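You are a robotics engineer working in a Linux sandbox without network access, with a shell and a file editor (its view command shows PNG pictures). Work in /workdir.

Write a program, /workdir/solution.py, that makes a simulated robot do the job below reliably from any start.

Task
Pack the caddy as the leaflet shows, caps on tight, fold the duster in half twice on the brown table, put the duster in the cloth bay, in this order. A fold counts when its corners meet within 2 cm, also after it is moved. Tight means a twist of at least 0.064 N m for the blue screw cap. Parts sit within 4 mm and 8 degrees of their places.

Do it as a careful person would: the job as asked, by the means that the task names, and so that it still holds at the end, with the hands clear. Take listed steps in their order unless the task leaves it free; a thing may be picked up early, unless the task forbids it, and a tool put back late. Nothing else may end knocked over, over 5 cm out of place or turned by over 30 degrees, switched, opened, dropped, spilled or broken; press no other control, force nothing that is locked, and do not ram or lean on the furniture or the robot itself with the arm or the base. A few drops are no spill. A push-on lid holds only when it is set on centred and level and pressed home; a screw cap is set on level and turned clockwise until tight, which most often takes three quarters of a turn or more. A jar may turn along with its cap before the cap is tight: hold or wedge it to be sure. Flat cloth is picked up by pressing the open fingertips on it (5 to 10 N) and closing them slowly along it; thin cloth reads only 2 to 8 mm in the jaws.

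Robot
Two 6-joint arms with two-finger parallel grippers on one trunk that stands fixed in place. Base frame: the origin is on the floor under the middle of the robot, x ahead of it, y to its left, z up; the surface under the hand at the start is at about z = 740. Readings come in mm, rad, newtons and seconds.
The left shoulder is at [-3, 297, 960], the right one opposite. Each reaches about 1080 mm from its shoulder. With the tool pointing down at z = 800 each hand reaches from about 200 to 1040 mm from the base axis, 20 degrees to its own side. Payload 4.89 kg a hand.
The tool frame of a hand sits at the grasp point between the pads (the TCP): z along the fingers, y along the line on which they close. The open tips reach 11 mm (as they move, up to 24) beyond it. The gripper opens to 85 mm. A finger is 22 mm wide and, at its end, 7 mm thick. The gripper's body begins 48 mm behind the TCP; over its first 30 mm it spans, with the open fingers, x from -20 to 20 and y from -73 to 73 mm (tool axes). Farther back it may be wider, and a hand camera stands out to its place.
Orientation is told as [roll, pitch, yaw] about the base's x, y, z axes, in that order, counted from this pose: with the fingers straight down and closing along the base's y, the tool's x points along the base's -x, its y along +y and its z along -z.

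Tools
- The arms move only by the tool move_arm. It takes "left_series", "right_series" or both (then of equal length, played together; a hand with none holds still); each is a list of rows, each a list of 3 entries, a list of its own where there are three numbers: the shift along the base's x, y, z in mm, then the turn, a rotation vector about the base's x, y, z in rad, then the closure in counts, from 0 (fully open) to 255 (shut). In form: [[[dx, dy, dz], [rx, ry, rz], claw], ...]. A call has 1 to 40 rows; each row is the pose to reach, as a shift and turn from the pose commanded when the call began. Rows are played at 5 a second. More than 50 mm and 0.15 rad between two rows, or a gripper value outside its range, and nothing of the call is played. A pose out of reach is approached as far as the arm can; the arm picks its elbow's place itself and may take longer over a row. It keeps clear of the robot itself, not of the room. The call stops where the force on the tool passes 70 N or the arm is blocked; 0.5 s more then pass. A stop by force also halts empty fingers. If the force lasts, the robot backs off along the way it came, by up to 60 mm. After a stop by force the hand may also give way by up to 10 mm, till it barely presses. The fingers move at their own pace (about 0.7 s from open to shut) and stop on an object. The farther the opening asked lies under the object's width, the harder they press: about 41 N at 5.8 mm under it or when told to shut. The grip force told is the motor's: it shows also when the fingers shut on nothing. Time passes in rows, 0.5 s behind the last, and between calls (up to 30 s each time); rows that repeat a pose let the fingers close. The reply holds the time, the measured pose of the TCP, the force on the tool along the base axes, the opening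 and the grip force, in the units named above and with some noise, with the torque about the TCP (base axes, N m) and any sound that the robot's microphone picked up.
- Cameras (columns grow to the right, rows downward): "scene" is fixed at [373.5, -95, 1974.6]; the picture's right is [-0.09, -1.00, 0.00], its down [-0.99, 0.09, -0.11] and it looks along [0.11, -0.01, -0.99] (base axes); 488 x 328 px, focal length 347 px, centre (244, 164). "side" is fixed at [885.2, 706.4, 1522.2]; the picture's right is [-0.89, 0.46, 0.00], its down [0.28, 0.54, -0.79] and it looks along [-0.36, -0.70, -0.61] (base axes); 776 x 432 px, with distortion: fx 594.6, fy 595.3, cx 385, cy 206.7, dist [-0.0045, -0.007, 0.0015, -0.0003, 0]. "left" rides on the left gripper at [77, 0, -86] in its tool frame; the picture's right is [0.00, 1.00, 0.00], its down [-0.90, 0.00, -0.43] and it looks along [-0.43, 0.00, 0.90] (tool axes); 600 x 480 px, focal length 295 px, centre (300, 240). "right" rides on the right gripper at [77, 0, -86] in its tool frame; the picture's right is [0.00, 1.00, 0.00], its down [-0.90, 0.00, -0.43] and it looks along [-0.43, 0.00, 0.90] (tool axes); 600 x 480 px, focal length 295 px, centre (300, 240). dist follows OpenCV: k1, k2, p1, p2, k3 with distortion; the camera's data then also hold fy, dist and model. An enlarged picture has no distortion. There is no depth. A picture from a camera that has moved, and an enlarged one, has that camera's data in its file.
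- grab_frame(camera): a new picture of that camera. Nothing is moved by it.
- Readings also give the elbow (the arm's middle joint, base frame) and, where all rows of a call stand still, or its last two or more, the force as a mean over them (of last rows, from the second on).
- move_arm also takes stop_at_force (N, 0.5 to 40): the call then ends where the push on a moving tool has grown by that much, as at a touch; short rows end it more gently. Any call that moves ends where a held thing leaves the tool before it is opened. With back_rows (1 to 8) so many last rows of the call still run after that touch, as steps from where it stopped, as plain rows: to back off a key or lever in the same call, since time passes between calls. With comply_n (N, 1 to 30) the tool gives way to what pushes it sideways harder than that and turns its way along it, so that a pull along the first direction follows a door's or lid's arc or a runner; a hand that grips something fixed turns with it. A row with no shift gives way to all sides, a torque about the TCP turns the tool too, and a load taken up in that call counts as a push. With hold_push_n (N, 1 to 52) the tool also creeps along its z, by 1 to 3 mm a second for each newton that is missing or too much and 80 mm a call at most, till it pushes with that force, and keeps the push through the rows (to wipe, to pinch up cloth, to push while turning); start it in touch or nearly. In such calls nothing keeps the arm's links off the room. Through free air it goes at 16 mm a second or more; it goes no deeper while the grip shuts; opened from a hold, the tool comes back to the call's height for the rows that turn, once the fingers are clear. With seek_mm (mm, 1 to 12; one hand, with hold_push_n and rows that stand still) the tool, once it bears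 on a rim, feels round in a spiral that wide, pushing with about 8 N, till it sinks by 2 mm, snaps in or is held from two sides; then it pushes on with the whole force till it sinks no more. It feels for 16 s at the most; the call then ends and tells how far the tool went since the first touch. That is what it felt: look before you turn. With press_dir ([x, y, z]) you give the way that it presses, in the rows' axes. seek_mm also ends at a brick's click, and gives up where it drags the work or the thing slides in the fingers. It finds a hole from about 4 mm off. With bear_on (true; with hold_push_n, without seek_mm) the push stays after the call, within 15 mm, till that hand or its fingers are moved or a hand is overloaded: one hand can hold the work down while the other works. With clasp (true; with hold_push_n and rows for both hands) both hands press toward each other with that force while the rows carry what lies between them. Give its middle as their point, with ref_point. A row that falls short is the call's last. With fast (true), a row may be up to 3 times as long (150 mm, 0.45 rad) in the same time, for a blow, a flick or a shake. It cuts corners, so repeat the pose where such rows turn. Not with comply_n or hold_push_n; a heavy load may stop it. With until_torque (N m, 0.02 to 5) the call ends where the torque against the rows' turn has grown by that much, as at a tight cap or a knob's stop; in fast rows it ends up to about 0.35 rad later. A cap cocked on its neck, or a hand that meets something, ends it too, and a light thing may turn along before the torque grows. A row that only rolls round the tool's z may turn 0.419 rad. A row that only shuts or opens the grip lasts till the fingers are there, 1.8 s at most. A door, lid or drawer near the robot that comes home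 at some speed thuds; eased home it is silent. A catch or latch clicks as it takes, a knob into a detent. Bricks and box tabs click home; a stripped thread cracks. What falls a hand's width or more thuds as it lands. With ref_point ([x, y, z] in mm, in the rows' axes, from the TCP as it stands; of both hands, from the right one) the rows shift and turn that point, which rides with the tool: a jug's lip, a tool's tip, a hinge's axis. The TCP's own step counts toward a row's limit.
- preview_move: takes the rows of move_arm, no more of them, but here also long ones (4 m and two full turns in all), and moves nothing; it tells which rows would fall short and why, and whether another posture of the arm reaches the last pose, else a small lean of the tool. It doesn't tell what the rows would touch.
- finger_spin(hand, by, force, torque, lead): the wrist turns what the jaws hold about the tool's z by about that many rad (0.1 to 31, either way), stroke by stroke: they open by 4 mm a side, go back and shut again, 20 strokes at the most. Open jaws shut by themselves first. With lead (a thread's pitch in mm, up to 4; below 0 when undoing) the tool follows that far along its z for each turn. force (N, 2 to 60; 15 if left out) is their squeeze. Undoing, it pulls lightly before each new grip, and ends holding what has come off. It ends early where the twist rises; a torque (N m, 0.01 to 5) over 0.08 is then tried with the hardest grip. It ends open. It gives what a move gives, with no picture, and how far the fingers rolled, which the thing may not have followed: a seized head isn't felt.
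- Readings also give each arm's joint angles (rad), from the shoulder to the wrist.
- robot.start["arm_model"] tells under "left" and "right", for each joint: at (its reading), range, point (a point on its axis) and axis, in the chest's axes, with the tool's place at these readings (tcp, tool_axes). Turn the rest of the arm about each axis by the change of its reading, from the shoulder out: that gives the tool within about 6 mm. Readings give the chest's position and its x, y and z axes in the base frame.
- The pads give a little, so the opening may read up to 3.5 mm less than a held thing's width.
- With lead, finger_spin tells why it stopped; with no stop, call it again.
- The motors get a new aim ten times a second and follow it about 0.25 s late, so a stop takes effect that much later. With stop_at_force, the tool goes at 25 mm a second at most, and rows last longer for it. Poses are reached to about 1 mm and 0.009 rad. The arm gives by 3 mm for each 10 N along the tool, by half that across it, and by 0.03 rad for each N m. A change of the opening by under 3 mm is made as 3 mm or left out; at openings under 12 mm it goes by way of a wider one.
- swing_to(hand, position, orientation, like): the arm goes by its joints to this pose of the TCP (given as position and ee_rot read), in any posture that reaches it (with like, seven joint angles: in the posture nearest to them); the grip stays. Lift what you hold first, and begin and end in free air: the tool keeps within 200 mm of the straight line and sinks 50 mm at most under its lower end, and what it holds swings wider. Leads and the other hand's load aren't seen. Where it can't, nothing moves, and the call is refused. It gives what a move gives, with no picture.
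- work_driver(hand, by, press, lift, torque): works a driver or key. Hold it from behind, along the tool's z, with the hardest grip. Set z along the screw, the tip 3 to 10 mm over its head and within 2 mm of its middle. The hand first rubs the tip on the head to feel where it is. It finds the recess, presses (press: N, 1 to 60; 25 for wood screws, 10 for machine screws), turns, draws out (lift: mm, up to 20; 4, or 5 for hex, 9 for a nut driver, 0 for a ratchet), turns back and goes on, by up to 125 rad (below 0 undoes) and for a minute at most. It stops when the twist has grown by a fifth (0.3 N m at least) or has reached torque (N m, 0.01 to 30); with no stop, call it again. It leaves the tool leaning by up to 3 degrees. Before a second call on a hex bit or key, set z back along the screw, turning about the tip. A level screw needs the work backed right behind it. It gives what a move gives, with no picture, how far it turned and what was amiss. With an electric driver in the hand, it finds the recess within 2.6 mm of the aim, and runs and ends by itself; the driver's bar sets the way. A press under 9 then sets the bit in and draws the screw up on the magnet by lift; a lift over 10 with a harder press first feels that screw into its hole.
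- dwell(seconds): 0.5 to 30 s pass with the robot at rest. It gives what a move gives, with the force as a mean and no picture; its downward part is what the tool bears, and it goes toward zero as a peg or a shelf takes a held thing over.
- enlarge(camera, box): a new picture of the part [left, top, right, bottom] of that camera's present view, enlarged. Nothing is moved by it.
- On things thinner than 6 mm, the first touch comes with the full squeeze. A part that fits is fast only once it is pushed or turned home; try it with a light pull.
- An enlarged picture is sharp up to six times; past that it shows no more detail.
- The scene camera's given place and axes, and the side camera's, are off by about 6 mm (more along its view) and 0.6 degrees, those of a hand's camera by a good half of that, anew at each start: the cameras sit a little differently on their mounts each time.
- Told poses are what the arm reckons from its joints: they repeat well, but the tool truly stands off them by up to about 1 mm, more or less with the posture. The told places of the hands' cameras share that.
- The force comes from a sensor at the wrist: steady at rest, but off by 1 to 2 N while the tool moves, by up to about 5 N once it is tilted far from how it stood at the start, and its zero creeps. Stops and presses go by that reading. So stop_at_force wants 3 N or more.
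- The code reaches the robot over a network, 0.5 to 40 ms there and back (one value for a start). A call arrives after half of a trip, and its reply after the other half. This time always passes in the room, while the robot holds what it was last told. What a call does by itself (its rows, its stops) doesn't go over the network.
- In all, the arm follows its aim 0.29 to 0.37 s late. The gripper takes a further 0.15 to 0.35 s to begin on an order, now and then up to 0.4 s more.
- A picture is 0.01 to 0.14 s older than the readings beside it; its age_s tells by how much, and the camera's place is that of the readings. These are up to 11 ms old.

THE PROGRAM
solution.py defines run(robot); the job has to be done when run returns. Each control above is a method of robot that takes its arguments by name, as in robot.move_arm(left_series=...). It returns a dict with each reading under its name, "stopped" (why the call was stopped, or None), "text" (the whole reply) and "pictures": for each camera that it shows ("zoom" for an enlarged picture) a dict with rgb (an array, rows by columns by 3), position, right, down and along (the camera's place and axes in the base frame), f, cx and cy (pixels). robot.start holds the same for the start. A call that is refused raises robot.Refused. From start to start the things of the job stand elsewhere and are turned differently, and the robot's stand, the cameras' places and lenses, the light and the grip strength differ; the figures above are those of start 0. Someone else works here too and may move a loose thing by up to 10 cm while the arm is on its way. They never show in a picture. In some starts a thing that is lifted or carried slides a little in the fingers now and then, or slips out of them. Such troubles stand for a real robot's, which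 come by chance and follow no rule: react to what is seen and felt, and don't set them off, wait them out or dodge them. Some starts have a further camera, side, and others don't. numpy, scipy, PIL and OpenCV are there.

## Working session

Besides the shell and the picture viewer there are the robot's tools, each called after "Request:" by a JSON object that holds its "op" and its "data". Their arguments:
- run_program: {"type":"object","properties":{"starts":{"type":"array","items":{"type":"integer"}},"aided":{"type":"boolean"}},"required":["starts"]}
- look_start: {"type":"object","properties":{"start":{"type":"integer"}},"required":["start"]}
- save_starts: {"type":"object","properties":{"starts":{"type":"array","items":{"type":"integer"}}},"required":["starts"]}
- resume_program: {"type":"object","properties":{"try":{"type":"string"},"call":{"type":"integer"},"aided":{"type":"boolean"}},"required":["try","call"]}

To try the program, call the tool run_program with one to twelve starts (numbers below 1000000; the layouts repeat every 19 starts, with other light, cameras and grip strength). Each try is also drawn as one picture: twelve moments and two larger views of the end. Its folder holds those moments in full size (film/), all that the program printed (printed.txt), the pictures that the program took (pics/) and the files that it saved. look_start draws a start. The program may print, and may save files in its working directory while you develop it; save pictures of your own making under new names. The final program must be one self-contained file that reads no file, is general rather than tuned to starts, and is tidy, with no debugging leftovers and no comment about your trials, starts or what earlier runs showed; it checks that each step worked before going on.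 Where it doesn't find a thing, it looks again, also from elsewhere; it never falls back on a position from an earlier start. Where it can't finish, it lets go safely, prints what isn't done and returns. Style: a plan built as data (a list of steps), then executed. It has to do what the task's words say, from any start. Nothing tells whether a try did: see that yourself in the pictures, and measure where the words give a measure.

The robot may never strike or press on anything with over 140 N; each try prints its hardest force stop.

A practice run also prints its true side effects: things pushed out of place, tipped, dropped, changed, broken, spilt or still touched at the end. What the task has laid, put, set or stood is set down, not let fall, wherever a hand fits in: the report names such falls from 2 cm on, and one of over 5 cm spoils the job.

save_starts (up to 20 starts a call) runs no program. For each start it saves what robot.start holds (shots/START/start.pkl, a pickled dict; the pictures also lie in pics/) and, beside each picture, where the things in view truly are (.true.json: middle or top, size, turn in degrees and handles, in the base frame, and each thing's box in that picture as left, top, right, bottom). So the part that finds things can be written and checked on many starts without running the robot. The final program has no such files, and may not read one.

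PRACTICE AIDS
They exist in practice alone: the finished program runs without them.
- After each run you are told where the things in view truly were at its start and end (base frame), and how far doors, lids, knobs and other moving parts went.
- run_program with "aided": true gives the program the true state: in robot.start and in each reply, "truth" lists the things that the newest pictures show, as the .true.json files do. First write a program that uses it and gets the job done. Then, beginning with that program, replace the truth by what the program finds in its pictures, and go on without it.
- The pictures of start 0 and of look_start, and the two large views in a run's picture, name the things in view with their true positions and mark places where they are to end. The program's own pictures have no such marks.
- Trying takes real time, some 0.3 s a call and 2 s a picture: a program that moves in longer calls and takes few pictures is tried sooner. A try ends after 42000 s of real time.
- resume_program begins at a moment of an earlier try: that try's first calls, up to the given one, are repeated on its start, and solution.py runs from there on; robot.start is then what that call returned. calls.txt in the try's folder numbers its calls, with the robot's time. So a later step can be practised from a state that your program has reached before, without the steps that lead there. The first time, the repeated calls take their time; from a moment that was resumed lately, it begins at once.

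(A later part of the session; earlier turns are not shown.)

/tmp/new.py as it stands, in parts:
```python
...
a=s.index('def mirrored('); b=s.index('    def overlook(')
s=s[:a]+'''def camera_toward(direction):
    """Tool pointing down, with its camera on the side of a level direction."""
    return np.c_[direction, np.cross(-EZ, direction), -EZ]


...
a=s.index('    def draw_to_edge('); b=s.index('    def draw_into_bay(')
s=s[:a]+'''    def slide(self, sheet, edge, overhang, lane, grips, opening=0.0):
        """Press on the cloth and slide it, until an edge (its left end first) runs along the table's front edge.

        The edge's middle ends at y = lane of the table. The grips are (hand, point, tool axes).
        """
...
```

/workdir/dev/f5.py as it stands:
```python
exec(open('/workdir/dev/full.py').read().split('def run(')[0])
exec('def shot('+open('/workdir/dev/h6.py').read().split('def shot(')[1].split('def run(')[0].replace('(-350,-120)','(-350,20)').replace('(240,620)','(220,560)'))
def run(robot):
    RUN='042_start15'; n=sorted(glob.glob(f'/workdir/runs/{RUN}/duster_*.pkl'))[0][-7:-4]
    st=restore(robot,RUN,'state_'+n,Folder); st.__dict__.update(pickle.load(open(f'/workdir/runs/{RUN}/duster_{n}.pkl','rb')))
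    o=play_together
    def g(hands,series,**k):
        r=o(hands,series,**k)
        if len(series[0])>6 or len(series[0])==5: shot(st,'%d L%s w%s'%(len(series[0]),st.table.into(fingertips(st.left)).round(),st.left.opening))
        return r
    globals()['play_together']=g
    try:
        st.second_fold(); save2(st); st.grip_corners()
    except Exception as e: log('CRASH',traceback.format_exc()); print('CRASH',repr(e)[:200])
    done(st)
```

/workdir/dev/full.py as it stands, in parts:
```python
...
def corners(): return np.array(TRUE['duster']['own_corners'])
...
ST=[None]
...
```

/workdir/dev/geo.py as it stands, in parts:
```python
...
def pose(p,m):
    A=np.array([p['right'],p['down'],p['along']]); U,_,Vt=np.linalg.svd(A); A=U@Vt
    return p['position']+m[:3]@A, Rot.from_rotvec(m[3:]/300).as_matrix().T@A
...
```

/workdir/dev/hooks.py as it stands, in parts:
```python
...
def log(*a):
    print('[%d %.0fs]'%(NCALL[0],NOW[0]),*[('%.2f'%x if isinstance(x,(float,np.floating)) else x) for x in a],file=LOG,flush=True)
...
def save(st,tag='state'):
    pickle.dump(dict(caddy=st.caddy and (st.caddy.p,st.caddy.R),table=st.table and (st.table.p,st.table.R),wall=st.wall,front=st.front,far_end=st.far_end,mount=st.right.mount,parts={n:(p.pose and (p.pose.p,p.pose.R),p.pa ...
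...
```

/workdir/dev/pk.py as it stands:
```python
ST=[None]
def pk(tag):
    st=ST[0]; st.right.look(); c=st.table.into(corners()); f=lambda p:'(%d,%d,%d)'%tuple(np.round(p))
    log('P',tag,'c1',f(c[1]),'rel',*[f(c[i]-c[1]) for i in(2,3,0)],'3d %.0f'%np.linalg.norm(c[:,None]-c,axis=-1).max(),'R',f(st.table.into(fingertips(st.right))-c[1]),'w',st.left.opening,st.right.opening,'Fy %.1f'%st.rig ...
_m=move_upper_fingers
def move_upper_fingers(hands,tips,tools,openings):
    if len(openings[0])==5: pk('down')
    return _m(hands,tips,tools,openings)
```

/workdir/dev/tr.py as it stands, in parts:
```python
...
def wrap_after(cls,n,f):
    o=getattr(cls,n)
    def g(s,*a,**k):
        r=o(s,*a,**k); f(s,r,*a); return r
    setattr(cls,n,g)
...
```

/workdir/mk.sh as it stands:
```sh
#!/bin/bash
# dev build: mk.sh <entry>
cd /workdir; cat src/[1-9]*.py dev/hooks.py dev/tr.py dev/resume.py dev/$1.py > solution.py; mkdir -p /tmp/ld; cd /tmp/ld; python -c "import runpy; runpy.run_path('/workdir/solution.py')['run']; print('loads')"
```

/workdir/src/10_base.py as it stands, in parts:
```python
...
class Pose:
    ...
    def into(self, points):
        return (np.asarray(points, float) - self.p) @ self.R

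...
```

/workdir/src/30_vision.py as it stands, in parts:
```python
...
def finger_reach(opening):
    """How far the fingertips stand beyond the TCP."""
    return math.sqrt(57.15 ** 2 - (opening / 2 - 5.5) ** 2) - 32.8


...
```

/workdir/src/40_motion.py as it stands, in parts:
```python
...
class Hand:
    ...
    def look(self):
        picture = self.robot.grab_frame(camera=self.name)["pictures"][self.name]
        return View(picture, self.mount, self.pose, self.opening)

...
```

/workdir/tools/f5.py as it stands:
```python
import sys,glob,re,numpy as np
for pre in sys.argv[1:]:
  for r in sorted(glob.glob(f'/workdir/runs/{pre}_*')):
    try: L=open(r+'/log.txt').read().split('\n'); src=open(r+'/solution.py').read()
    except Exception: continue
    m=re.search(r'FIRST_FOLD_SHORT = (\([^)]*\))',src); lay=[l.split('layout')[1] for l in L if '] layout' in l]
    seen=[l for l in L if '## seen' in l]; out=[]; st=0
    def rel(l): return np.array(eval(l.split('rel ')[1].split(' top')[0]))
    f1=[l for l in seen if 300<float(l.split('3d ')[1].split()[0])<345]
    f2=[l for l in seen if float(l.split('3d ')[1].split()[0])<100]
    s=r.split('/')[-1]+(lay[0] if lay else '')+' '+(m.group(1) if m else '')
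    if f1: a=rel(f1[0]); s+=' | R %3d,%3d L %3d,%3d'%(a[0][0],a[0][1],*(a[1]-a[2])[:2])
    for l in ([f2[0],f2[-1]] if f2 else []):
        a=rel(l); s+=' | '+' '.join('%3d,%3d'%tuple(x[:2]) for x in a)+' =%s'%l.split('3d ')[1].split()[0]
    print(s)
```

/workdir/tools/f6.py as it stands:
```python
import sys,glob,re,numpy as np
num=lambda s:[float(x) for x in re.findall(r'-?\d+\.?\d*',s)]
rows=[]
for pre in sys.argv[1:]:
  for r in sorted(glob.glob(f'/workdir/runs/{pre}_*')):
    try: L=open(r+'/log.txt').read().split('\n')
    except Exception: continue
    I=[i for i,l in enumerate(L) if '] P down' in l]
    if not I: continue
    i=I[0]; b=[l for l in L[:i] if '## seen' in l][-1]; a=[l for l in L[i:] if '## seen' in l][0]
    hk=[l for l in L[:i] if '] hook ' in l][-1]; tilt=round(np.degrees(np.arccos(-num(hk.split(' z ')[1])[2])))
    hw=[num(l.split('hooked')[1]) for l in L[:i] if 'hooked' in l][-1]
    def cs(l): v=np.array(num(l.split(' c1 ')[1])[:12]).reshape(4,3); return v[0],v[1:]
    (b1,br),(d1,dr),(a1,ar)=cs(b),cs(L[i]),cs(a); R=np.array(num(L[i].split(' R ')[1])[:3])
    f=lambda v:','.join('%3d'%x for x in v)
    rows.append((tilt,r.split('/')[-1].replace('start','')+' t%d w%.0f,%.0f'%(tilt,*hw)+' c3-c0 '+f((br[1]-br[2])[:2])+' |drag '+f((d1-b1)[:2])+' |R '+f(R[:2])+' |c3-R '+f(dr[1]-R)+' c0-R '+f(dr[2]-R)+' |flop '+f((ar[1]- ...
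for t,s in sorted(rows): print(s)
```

View /workdir/runs/063_start101/film.png

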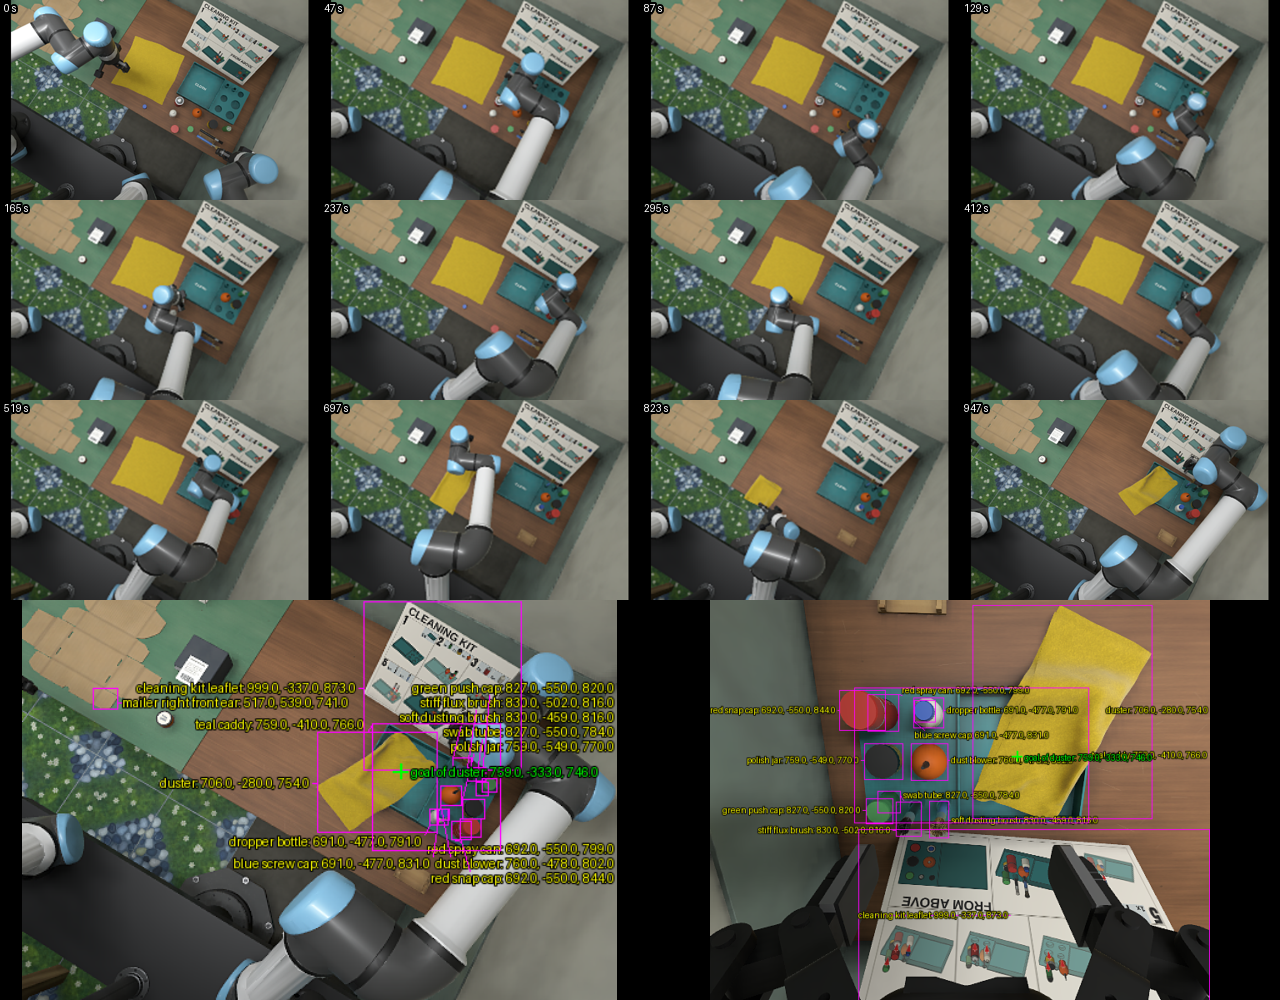

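```bash
cd /workdir/runs/063_start101; ls . film | head -40; ls pics | tail -32; tail -75 calls.txt | cut -c1-200
```

```text
.:
calls.txt
film
film.png
pics
printed.txt
solution.py

film:
00_0s.png
01_47s.png
02_87s.png
03_129s.png
04_165s.png
05_237s.png
06_295s.png
07_412s.png
08_519s.png
09_697s.png
10_823s.png
11_947s.png
445_right.json
445_right.png
447_right.json
447_right.png
449_right.json
449_right.png
451_right.json
451_right.png
453_right.json
453_right.png
455_right.json
455_right.png
462_right.json
462_right.png
464_right.json
464_right.png
466_right.json
466_right.png
468_right.json
468_right.png
470_right.json
470_right.png
472_right.json
472_right.png
474_right.json
474_right.png
476_right.json
476_right.png
482_right.json
482_right.png
484_right.json
484_right.png
360 856.0 s grab_frame
361 858.1 s move_arm
362 858.1 s grab_frame
363 859.8 s move_arm
364 859.8 s grab_frame
365 863.5 s move_arm
366 863.5 s grab_frame
367 865.0 s move_arm
368 866.5 s move_arm
369 867.6 s move_arm
370 868.5 s move_arm
371 871.8 s move_arm
372 871.9 s grab_frame
373 873.2 s move_arm
374 873.2 s grab_frame
375 876.9 s move_arm
376 876.9 s grab_frame
377 878.5 s move_arm
378 878.5 s grab_frame
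379 880.6 s move_arm
380 880.6 s grab_frame
381 882.7 s move_arm
382 882.7 s grab_frame
383 884.4 s move_arm
384 884.4 s grab_frame
385 887.8 s move_arm
386 887.9 s grab_frame
387 889.4 s move_arm
388 890.9 s move_arm
389 892.0 s move_arm
390 892.9 s move_arm
391 896.2 s move_arm
392 896.2 s grab_frame
393 897.8 s move_arm
394 897.8 s grab_frame
395 901.4 s move_arm
396 901.4 s grab_frame
397 903.1 s move_arm
398 903.1 s grab_frame
399 905.0 s move_arm
400 905.0 s grab_frame
401 906.9 s move_arm
402 906.9 s grab_frame
403 908.6 s move_arm
404 908.6 s grab_frame
405 912.0 s move_arm
406 912.1 s grab_frame
407 913.6 s move_arm
408 915.1 s move_arm
409 916.2 s move_arm
410 917.1 s move_arm
411 920.4 s move_arm
412 920.5 s grab_frame
413 922.0 s move_arm
414 922.0 s grab_frame
415 925.7 s move_arm
416 925.7 s grab_frame
417 927.4 s move_arm
418 927.4 s grab_frame
419 929.4 s move_arm
420 929.5 s grab_frame
421 931.5 s move_arm
422 931.5 s grab_frame
423 933.2 s move_arm
424 933.2 s grab_frame
425 936.9 s move_arm
426 936.9 s grab_frame
427 938.4 s move_arm
428 939.9 s move_arm
429 941.0 s move_arm
430 941.9 s move_arm
431 945.3 s move_arm
432 945.3 s grab_frame
433 946.6 s move_arm
434 946.6 s grab_frame
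```

```bash
cd /workdir/runs/063_start101; sed -n 305,360p calls.txt | tr '\n' ';' | sed 's/ s move_arm/m/g; s/ s grab_frame/G/g'; echo; ls pics/*.png | tail -52 | head -22 | tr '\n' ' '
```

```text
305 690.7m;306 696.6m;307 705.5m;308 708.6m;309 708.6G;310 715.2m;311 715.2G;312 722.0m;313 723.5m;314 725.4m;315 729.1m;316 731.8m;317 740.1m;318 743.6m;319 745.1m;320 747.2m;321 750.9m;322 753.6m;323 758.6m;324 758.6G;325 761.9m;326 763.6m;327 765.9m;328 767.4m;329 773.1m;330 778.0m;331 778.0G;332 779.9m;333 779.9G;334 784.1m;335 784.1G;336 786.2m;337 788.1m;338 796.9m;339 798.1m;340 799.6m;341 806.0m;342 806.0G;343 811.5m;344 811.5G;345 816.1m;346 817.6m;347 819.5m;348 823.2m;349 825.9m;350 834.6m;351 840.3m;352 842.2m;353 844.3m;354 846.2m;355 852.1m;356 852.1G;357 854.2m;358 854.2G;359 856.0m;360 856.0G;
pics/292_zoom.png pics/298_zoom.png pics/306_zoom.png pics/307_scene.png pics/309_right.png pics/311_right.png pics/314_right.png pics/324_right.png pics/328_right.png pics/338_right.png pics/341_right.png pics/344_right.png pics/354_right.png pics/356_right.png pics/370_right.png pics/377_right.png pics/380_right.png pics/382_right.png pics/389_right.png pics/391_right.png pics/404_right.png pics/406_right.png 
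```

```bash
cd /workdir/runs/063_start101; python - <<'E'
from PIL import Image, ImageDraw
fs=['370_right','377_right','380_right','389_right','391_right','404_right']
W=Image.new('RGB',(1500,800))
for i,f in enumerate(fs):
    im=Image.open(f'pics/{f}.png').resize((500,400)); ImageDraw.Draw(im).text((5,5),f,fill='red'); W.paste(im,(i%3*500,i//3*400))
W.save('/workdir/view/a.jpg',quality=88)
E
```

```text
(no output)
```

View /workdir/view/a.jpg

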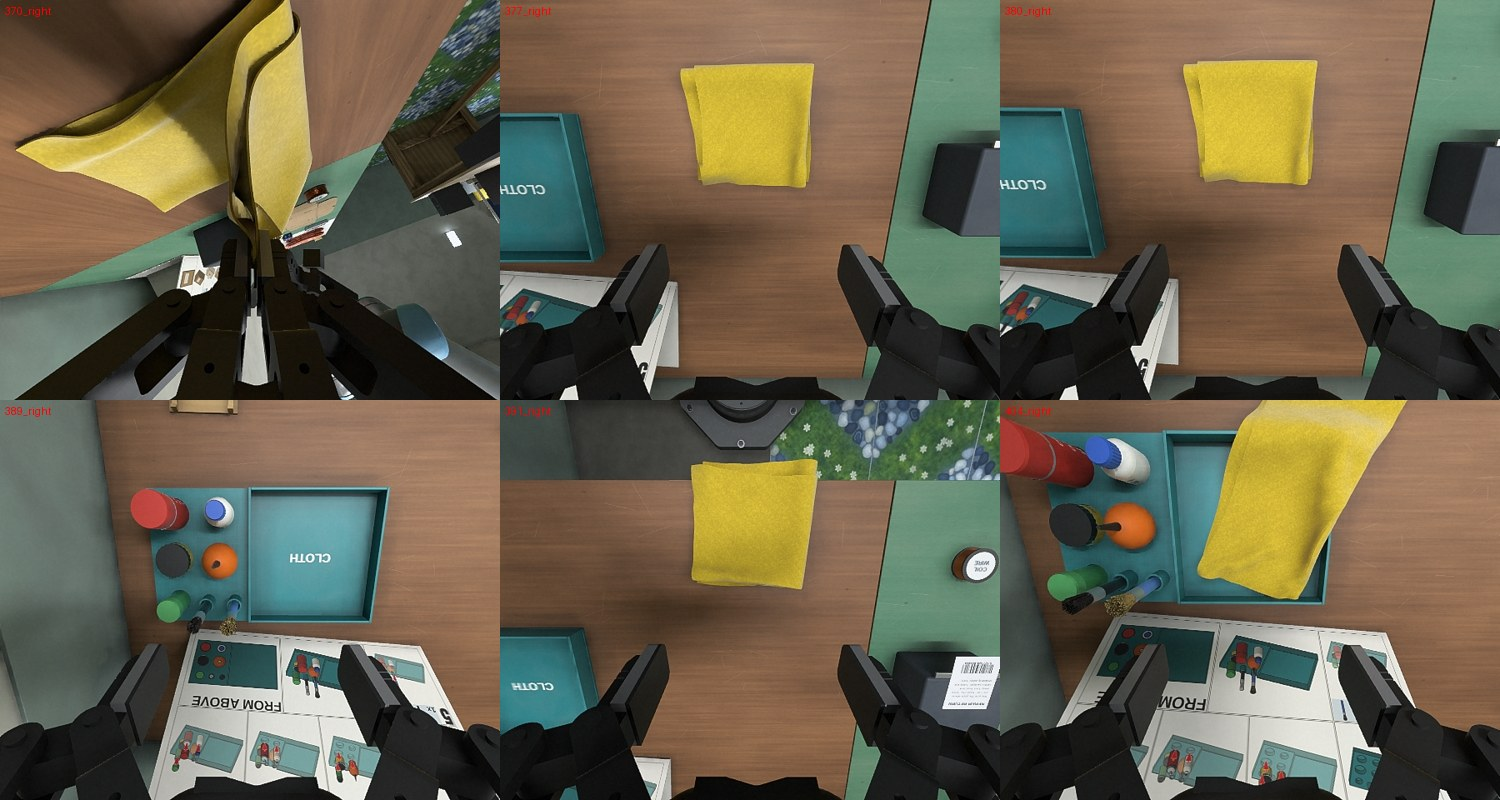

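```bash
cd /workdir; cp solution.py dev/clean_063.py; python tools/f6.py 061 062; python tools/f5.py 062; cat dev/resume.py dev/r1.py; grep -h "hooked" runs/062_*/log.txt | awk '{print $4,$5}' | tr '\n' ';'
```

```text
061_64 t30 w3,2 c3-c0  13, -5 |drag -18,  0 |R  -4, 26 |c3-R -16,-25, 21 c0-R   3,-20, 16 |flop  13, -9   9, -3 |end   9,  4  -7, -8   8,  3
062_40 t30 w3,3 c3-c0   8,  2 |drag  -8,  0 |R -12, 35 |c3-R  -6,-26, 22 c0-R   7,-24, 21 |flop  13,-10  11, -7 |end   3, -2  -5, -1   6,  4
062_45 t30 w4,2 c3-c0   8,  1 |drag  -9,  1 |R -11, 32 |c3-R  -9,-26, 22 c0-R   6,-21, 19 |flop  31,-10  17,-11 |end   6, -1  11, -4  12,  0
062_48 t30 w4,2 c3-c0   7,  1 |drag -16, -3 |R -10, 36 |c3-R  -9,-26, 22 c0-R   4,-22, 19 |flop  30,-10  20,-11 |end   6, -2  11,  0  14,  3
062_54 t30 w8,2 c3-c0   4,  2 |drag -10,  1 |R -20, 28 |c3-R  -4,-23, 19 c0-R   6,-20, 18 |flop  22,-12  19,-17 |end   0, -7  -2, -7   5, -9
062_59 t30 w3,2 c3-c0   7,  2 |drag -15,  0 |R  -7, 34 |c3-R  -7,-24, 20 c0-R   4,-23, 20 |flop  13, -7   9,-13 |end   0, -3  -1,  3   6, -2
062_64 t30 w3,2 c3-c0   9,  0 |drag -12,  1 |R  -8, 36 |c3-R -13,-29, 23 c0-R   3,-24, 20 |flop  15, -8   9,-12 |end   6,  0  -6, -1   4,  0
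062_67 t30 w3,2 c3-c0   7,  1 |drag -12, -1 |R -11, 32 |c3-R  -7,-25, 21 c0-R   4,-24, 20 |flop  27, -8  19,-13 |end   3, -5   9, -1  12, -5
062_73 t30 w3,2 c3-c0   7,  3 |drag -11,  1 |R -15, 32 |c3-R  -5,-24, 19 c0-R   6,-22, 19 |flop   5,-16   0,-22 |end   1, -3 -15, -8  -9,-12
062_58 t40 w6,2 c3-c0   9,  2 |drag  -6,  2 |R -12, 33 |c3-R  -7,-22, 19 c0-R   7,-20, 18 |flop  25, -3  14, -9 |end   0, -4   6,  8   9,  4
062_41 t50 w7,2 c3-c0   6,  4 |drag  -8, -1 |R -13, 35 |c3-R  -5,-22, 18 c0-R   6,-23, 19 |flop  18, -7  13, -9 |end   1, -2   0,  6   6,  3
062_57 t50 w3,2 c3-c0   7,  1 |drag  -2,  2 |R -13, 31 |c3-R  -5,-24, 19 c0-R   7,-22, 19 |flop  19, -7  13, -7 |end   2, -4   1,  0   7,  2
062_79 t50 w8,2 c3-c0   5,  3 |drag  -1,  1 |R -17, 32 |c3-R  -4,-23, 18 c0-R   8,-21, 18 |flop  32, -6  20,-14 |end   1, -5  11,  3  11, -3
062_start40 2 {} (39.5, 60.5) | R   0, -2 L   1, -8 |   3, -2  -5, -1   6,  4 =14 |   3, -1  -5, -1   8, -3 =14
062_start41 3 {} (39.5, 60.5) | R  -1,  0 L   3, -7 |   1, -2   0,  6   6,  3 =8 |  -1, -3   4,  5   1, -3 =9
062_start45 7 {} (39.5, 60.5) | R  -1, -1 L   0, -8 |   6, -1  11, -4  12,  0 =12 |   9,  1  12, -6  11, -5 =13
062_start48 10 {} (39.5, 60.5) | R  -2, -1 L   0, -7 |   6, -2  11,  0  14,  3 =14 |  11,  0  13, -5  13, -4 =14
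062_start54 16 {} (39.5, 60.5) | R  -8,  6 L   1, -5 |   0, -7  -2, -7   5, -9 =11 |  -1, -6   9,-10   5,-14 =15
062_start57 0 {} (39.5, 60.5) | R  -1,  0 L   1, -7 |   2, -4   1,  0   7,  2 =8 |   0, -4   2,  0   1, -3 =5
062_start58 1 {} (39.5, 60.5) | R   0,  2 L   1, -8 |   0, -4   6,  8   9,  4 =15 |   2, -3  11,  3   9, -1 =11
062_start59 2 {} (39.5, 60.5) | R  -2,  0 L   2, -6 |   0, -3  -1,  3   6, -2 =12 |   2, -2  -3,  0   2, -9 =11
062_start64 7 {} (39.5, 60.5) | R   0, -3 L  -1, -9 |   6,  0  -6, -1   4,  0 =18 |   9,  0   7, -2  17, -3 =17
062_start67 10 {} (39.5, 60.5) | R  -3,  0 L   1, -7 |   3, -5   9, -1  12, -5 =13 |   4, -4  11, -8   9,-10 =14
062_start73 16 {} (39.5, 60.5) | R  -2,  0 L   2, -6 |   1, -3 -15, -8  -9,-12 =21 |   2, -4  -5,-10   0,-18 =19
062_start79 3 {} (39.5, 60.5) | R  -3,  0 L   2, -6 |   1, -5  11,  3  11, -3 =13 |   2, -5  13, -1  11, -5 =13
def restore(robot,run,tag,cls=None):
    s=int(run.split('start')[1]); spy=Spy(robot); first=pickle.load(open(f'/workdir/shots/{s%19}/start.pkl','rb')) if s<19 else pickle.load(open(f'/workdir/runs/{run}/start.pkl','rb'))
    if 'right_position' not in robot.start: now=robot.dwell(seconds=0.5)
    else: now=robot.start
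    spy.start={**first,**{k:v for k,v in now.items() if k!='pictures'}}
    st=(cls or Packer)(spy); d=pickle.load(open(f'/workdir/runs/{run}/{tag}.pkl','rb'))
    st.caddy=Pose(*d['caddy']); st.table=Pose(*d.get('table',d['caddy'])); st.wall=d['wall']; st.right.mount=d['mount']; st.front=d.get('front',-316); st.far_end=d.get('far_end',622)
    for n,(po,pk) in d['parts'].items(): st.parts[n].pose=po and Pose(*po); st.parts[n].packed=pk
    return st
def run(robot):
    R,T=open('/workdir/dev/where').read().split()[:2]; lo,hi=map(int,open('/workdir/dev/where').read().split()[2:])
    st=restore(robot,R,T,Folder)
    f=f'/workdir/runs/{R}/{T.replace("state","duster")}.pkl'
    if os.path.exists(f): st.duster_at=pickle.load(open(f,'rb'))['duster_at']
    try: steps(st,PLAN[lo:hi])
    except Exception as e: log('CRASH',traceback.format_exc()); print('CRASH',repr(e)[:200])
    finally: done(st)
85.10 2.80;2.80 2.80;84.90 6.40;85.30 2.40;7.30 2.40;84.80 4.30;84.80 2.40;4.00 2.40;85.20 4.40;85.10 2.20;4.10 2.20;84.70 5.20;85.20 2.30;8.10 2.30;84.80 4.00;85.30 2.30;2.90 2.30;84.80 4.70;85.10 2.30;5.60 2.30;84.80 4.90;84.70 2.40;3.10 2.40;84.70 6.50;85.30 2.30;2.90 2.30;85.30 4.70;84.70 2.30;3.40 2.30;85.10 4.60;85.30 2.40;3.20 2.40;84.40 6.00;85.30 2.40;8.20 2.40;84.70 4.10;
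```

```bash
cd /workdir; cat dev/hooks.py dev/tr.py | cut -c1-260; ls dev; cat dev/f6.py | head -20
```

```text
# ======================= development hooks (not part of the final program)
import pickle, time, functools, os
np.set_printoptions(precision=2,suppress=True,linewidth=170)
TN={'dropper bottle':'dropper bottle','spray can':'red spray can','dust blower':'dust blower','polish jar':'polish jar','swab tube':'swab tube','blue cap':'blue screw cap','red cap':'red snap cap','green cap':'green push cap','blue brush':'soft dusting brush',
LOG=open('log.txt','w'); TRUE={}; NCALL=[0]; NOW=[0.0]; T0=time.time(); DUMP=[]
def log(*a):
    print('[%d %.0fs]'%(NCALL[0],NOW[0]),*[('%.2f'%x if isinstance(x,(float,np.floating)) else x) for x in a],file=LOG,flush=True)
class Spy:
    def __init__(s,r):
        pickle.dump(r.start,open('start.pkl','wb')); s.r=r; s.start=r.start; s.Refused=r.Refused; s.note(r.start)
    def note(s,r):
        for t in r.get('truth') or []: TRUE[t['name']]=t
        NOW[0]=r.get('time_s',NOW[0])
    def __getattr__(s,n):
        def call(**k):
            r=getattr(s.r,n)(**k); NCALL[0]+=1; s.note(r)
            opts={a:b for a,b in k.items() if 'series' not in a and a not in('camera','box')}
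            extra=[l for l in r['text'].split('\n') if l and not l.startswith(('left_','right_','chest','time_s','right joints','left joints','taken','stopped','head pan')) and 'times; it has' not in l]
            if opts or r['stopped'] or extra:
                h='left' if 'left_series' in k and 'right_series' not in k else 'right'
                log('   ',n,opts,'->',(r['stopped'] or '').replace('the force on the tool changed by as much as was asked; the commanded pose now','TOUCH')[:110],extra or '',*([np.array(r[h+'_position']),'F',np.array(r[h+'_force']),'Tz',r[h+'_wrist_torque'][2]
            return r
        return call
def brief(x):
    if isinstance(x,Pose): return 'P(%s ax %s)'%(x.p,x.axis)
    if isinstance(x,(float,np.floating)): return '%.2f'%x
    if isinstance(x,(tuple,list)): return '('+', '.join(brief(y) for y in x[:6])+')'
    if isinstance(x,View): return 'view'
    if isinstance(x,(Hand,Station,Lathe,Caddy,Part)): return getattr(x,'name','.')
    return str(x)[:90]
def trace(cls,*names):
    for n in names:
        def wrap(f,n=n):
            @functools.wraps(f)
            def g(*a,**k):
                t=time.process_time()
                try: r=f(*a,**k)
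                except Exception as e: log(n,[x for x in a if isinstance(x,str)],'RAISED',repr(e)); raise
                nm=[x for x in a if isinstance(x,str)]; tr=TRUE.get(TN.get(nm[0])) if nm else None
                log(n,*nm,'->',brief(r),('true %s t%s'%(tr['centre'],tr['tilt']) if tr else ''),'(%.1fs)'%(time.process_time()-t) if time.process_time()-t>1 else '')
                return r
            return g
        if cls is None: globals()[n]=wrap(globals()[n])
        else: setattr(cls,n,wrap(getattr(cls,n)))
def vdict(v):
    return dict(rgb=cv2.imencode('.png',v.rgb)[1],position=v.told.p,right=v.told.R[:,0],down=v.told.R[:,1],along=v.told.R[:,2],f=v.focal[0],cx=v.centre[0],cy=v.centre[1],cam=(v.camera.p,v.camera.R),hand=v.hand and (v.hand.p,v.hand.R),w=v.opening,call=getattr(v
VIEWS={}
_vi=View.__init__
def _init(s,*a,**k):
    _vi(s,*a,**k); s.call=NCALL[0]; VIEWS[s.call]=vdict(s)
View.__init__=_init
_fit=fit
def fit(views,shape,pose,freedoms,others=(),pivot=None):
    r=_fit(views,shape,pose,freedoms,others,pivot)
    if len(views)==1 and views[0].focal[0]>296:
        v=views[0]; im=(255*(v.rgb/255.)**.75).astype(np.uint8)
        for u in v.project(visible_contour(v,shape,r[0],others)[0]): cv2.circle(im,(int(u[0]),int(u[1])),1,(0,255,255),-1)
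        cv2.putText(im,'q%.2f'%r[1],(5,470),0,.6,(255,255,0),2); cv2.imwrite('fit_%03d_%s.jpg'%(v.call,'c' if shape is CADDY else '%d'%getattr(shape,'shape',shape).height),im[...,::-1])
    return r
def save(st,tag='state'):
    pickle.dump(dict(caddy=st.caddy and (st.caddy.p,st.caddy.R),table=st.table and (st.table.p,st.table.R),wall=st.wall,front=st.front,far_end=st.far_end,mount=st.right.mount,parts={n:(p.pose and (p.pose.p,p.pose.R),p.packed) for n,p in st.parts.items()}),open
def done(st):
    save(st); pickle.dump(VIEWS,open('views.pkl','wb')); log('END real %.0fs'%(time.time()-T0))
def report(st):
    log('caddy',st.caddy.p,'yaw',math.degrees(rotvec(st.caddy.R)[2]),'wall',st.wall,'mount',st.right.mount,'true bay',TRUE.get('cloth bay',{}).get('top'))
    for n,p in st.parts.items():
        t=TRUE.get(TN[n]); c=None if p.pose is None else p.pose.out(EZ*p.shape.height/2)
        log('  ',n,c,'err',None if c is None or not t else c-t['centre'])
trace(Station,'find_again','find_caddy_again'); trace(Packer,'confirm','press_on','tighten','recover','stop_over')
def wrap_after(cls,n,f):
    o=getattr(cls,n)
    def g(s,*a,**k):
        r=o(s,*a,**k); f(s,r,*a); return r
    setattr(cls,n,g)
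def tru(s,n,po):
    t=TRUE.get(TN[n]); return '%s t%s'%(po.out(EZ*s.parts[n].shape.height/2)-t['centre'],t['tilt']) if t else None
wrap_after(Packer,'look_again_at_hold',lambda s,r,*a: log('   hold',s.held,brief(s.right.pose@s.hold),'err',tru(s,s.held,s.right.pose@s.hold)))
wrap_after(Station,'follow_caddy',lambda s,r,*a: log('   caddy',s.caddy.p))
wrap_after(Packer,'note_hold',lambda s,r,*a: log('   held',s.held,'w',s.right.opening,'tool',brief(s.right.pose),'hold',brief(s.hold),'err',tru(s,s.held,s.right.pose@s.hold)))
wrap_after(Packer,'lower_onto',lambda s,r,*a: log('   lowered: above',s.above(a[0])))
wrap_after(Station,'gone',lambda s,r,*a: r and log('   GONE',r))
wrap_after(Station,'caddy_in_place',lambda s,r,*a: r or log('   CADDY NOT IN PLACE'))
wrap_after(Station,'refine',lambda s,r,*a: len(a[1])==1 and log('   refine',a[0],'score',r[1],'err',tru(s,a[0],r[0])))
_ho=hollowness
def hollowness(*a):
    r=_ho(*a); log('   hollowness',r); return r
cl.py
clean_063.py
cloth.py
colstat.py
d0.py
d0b.py
d1.py
d2.py
d3.py
d4.py
d5.py
d6.py
d7.py
d8.py
d9.py
e1.py
e2.py
e3.py
e4.py
e5.py
e6.py
f2.py
f3.py
f4.py
f5.py
f6.py
full.py
g1.py
g2.py
g3.py
g4.py
g5.py
g6.py
g7.py
g8.py
geo.py
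h1.py
h2.py
h3.py
h4.py
h5.py
h6.py
h7.py
holdset.py
hooks.py
hx.py
k1.py
k2.py
k3.py
lib.py
m0.npy
mini.py
o1.py
o2.py
o3.py
o4.py
o5.py
o6.py
o7.py
o8.py
o9.py
old70.py
old70b.py
old70c.py
old70d.py
p1.py
p2.py
pin.py
pk.py
prof.py
prof2.py
prof3.py
prof4.py
r1.py
r2.py
resume.py
s1.py
t1.py
t10.py
t11.py
t2.py
t3.py
t4.py
t5.py
t6.py
t7.py
t8.py
t9.py
tr.py
trd.py
two.py
v.py
v2.py
v3.py
v4.py
v5.py
variant
vv.py
where
exec(open('/workdir/dev/full.py').read().split('def '+'run(')[0]); exec(open('/workdir/dev/pk.py').read())
def clear(st):
    at=[st.table.into(TRUE[TN[n]]['centre']) for n in st.parts if TN[n] in TRUE]; h=st.right; R=st.table.R@DOWN
    for p in st.parts.values(): p.pose=None
    for u,v,z in sorted([a for a in at if a[1]>20],key=lambda a:a[0]):
        P=lambda u,z: Pose(st.table.out((u,v,z+finger_reach(16))),R)
        if u>-110: v=max(v,215)
        h.go(P(u+42,170),opening=16,step=45); h.go(P(u+42,5),P(-325,5),P(-325,170),step=45)
    for n,seat in CONTAINERS.items(): st.parts[n].pose=st.seat_pose(seat)
    for n,o,z in(("green cap","swab tube",66.),("red cap","spray can",83.),("blue cap","dropper bottle",75.)): st.parts[n].pose=st.parts[o].pose.raised(z)
    st.parts['black brush'].pose=st.seat_pose('right socket'); st.parts['blue brush'].pose=st.seat_pose('left socket')
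    for p in st.parts.values(): p.packed=True
def run(robot):
    st=ST[0]=Folder(Spy(robot)); variant(layout())
    try:
        quick(st); clear(st); st.draw_near(); st.first_fold(); save2(st); st.second_fold(); save2(st); st.grip_corners(); save2(st)
        st.draw_into_bay(); save2(st); pk('towed'); st.release_corners(); st.find_duster(SIDE/2,SIDE/2,10)
    except Exception as e: log('CRASH',traceback.format_exc()); print('CRASH',repr(e)[:200])
    finally: done(st)
```

```bash
cd /workdir; cat >> dev/full.py <<'E'
def inj(tag,hand=None):
    st=ST[0]; hand=hand or st.right
    if 'duster' not in TRUE: return
    hand.look(); c=hand.pose.into(corners()); c[:,2]=finger_reach(hand.opening)-c[:,2]; f=lambda p:'(%d,%d,%d)'%tuple(np.round(p))
    log('J',tag,hand.name,'w',hand.opening,'tool xy,depth c1 c2 c3 c0',*[f(c[i]) for i in(1,2,3,0)],'| table z',st.table.into(corners())[[1,2,3,0],2].round().astype(int).tolist())
_m2=move_upper_fingers
def move_upper_fingers(hands,tips,tools,openings):
    if len(hands)==1: inj('under',hands[0])
    r=_m2(hands,tips,tools,openings)
    if len(hands)==1: inj('shut',hands[0])
    return r
_tg=together
def together(hands,paths,**o):
    r=_tg(hands,paths,**o)
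    if len(hands)==1 and len(paths[0])==40 and not o: inj('midtow')
    return r
wrap_after(Folder,'tow',lambda s,r,*a: inj('towed'))
E
./mk.sh full
```

```text
loads
```

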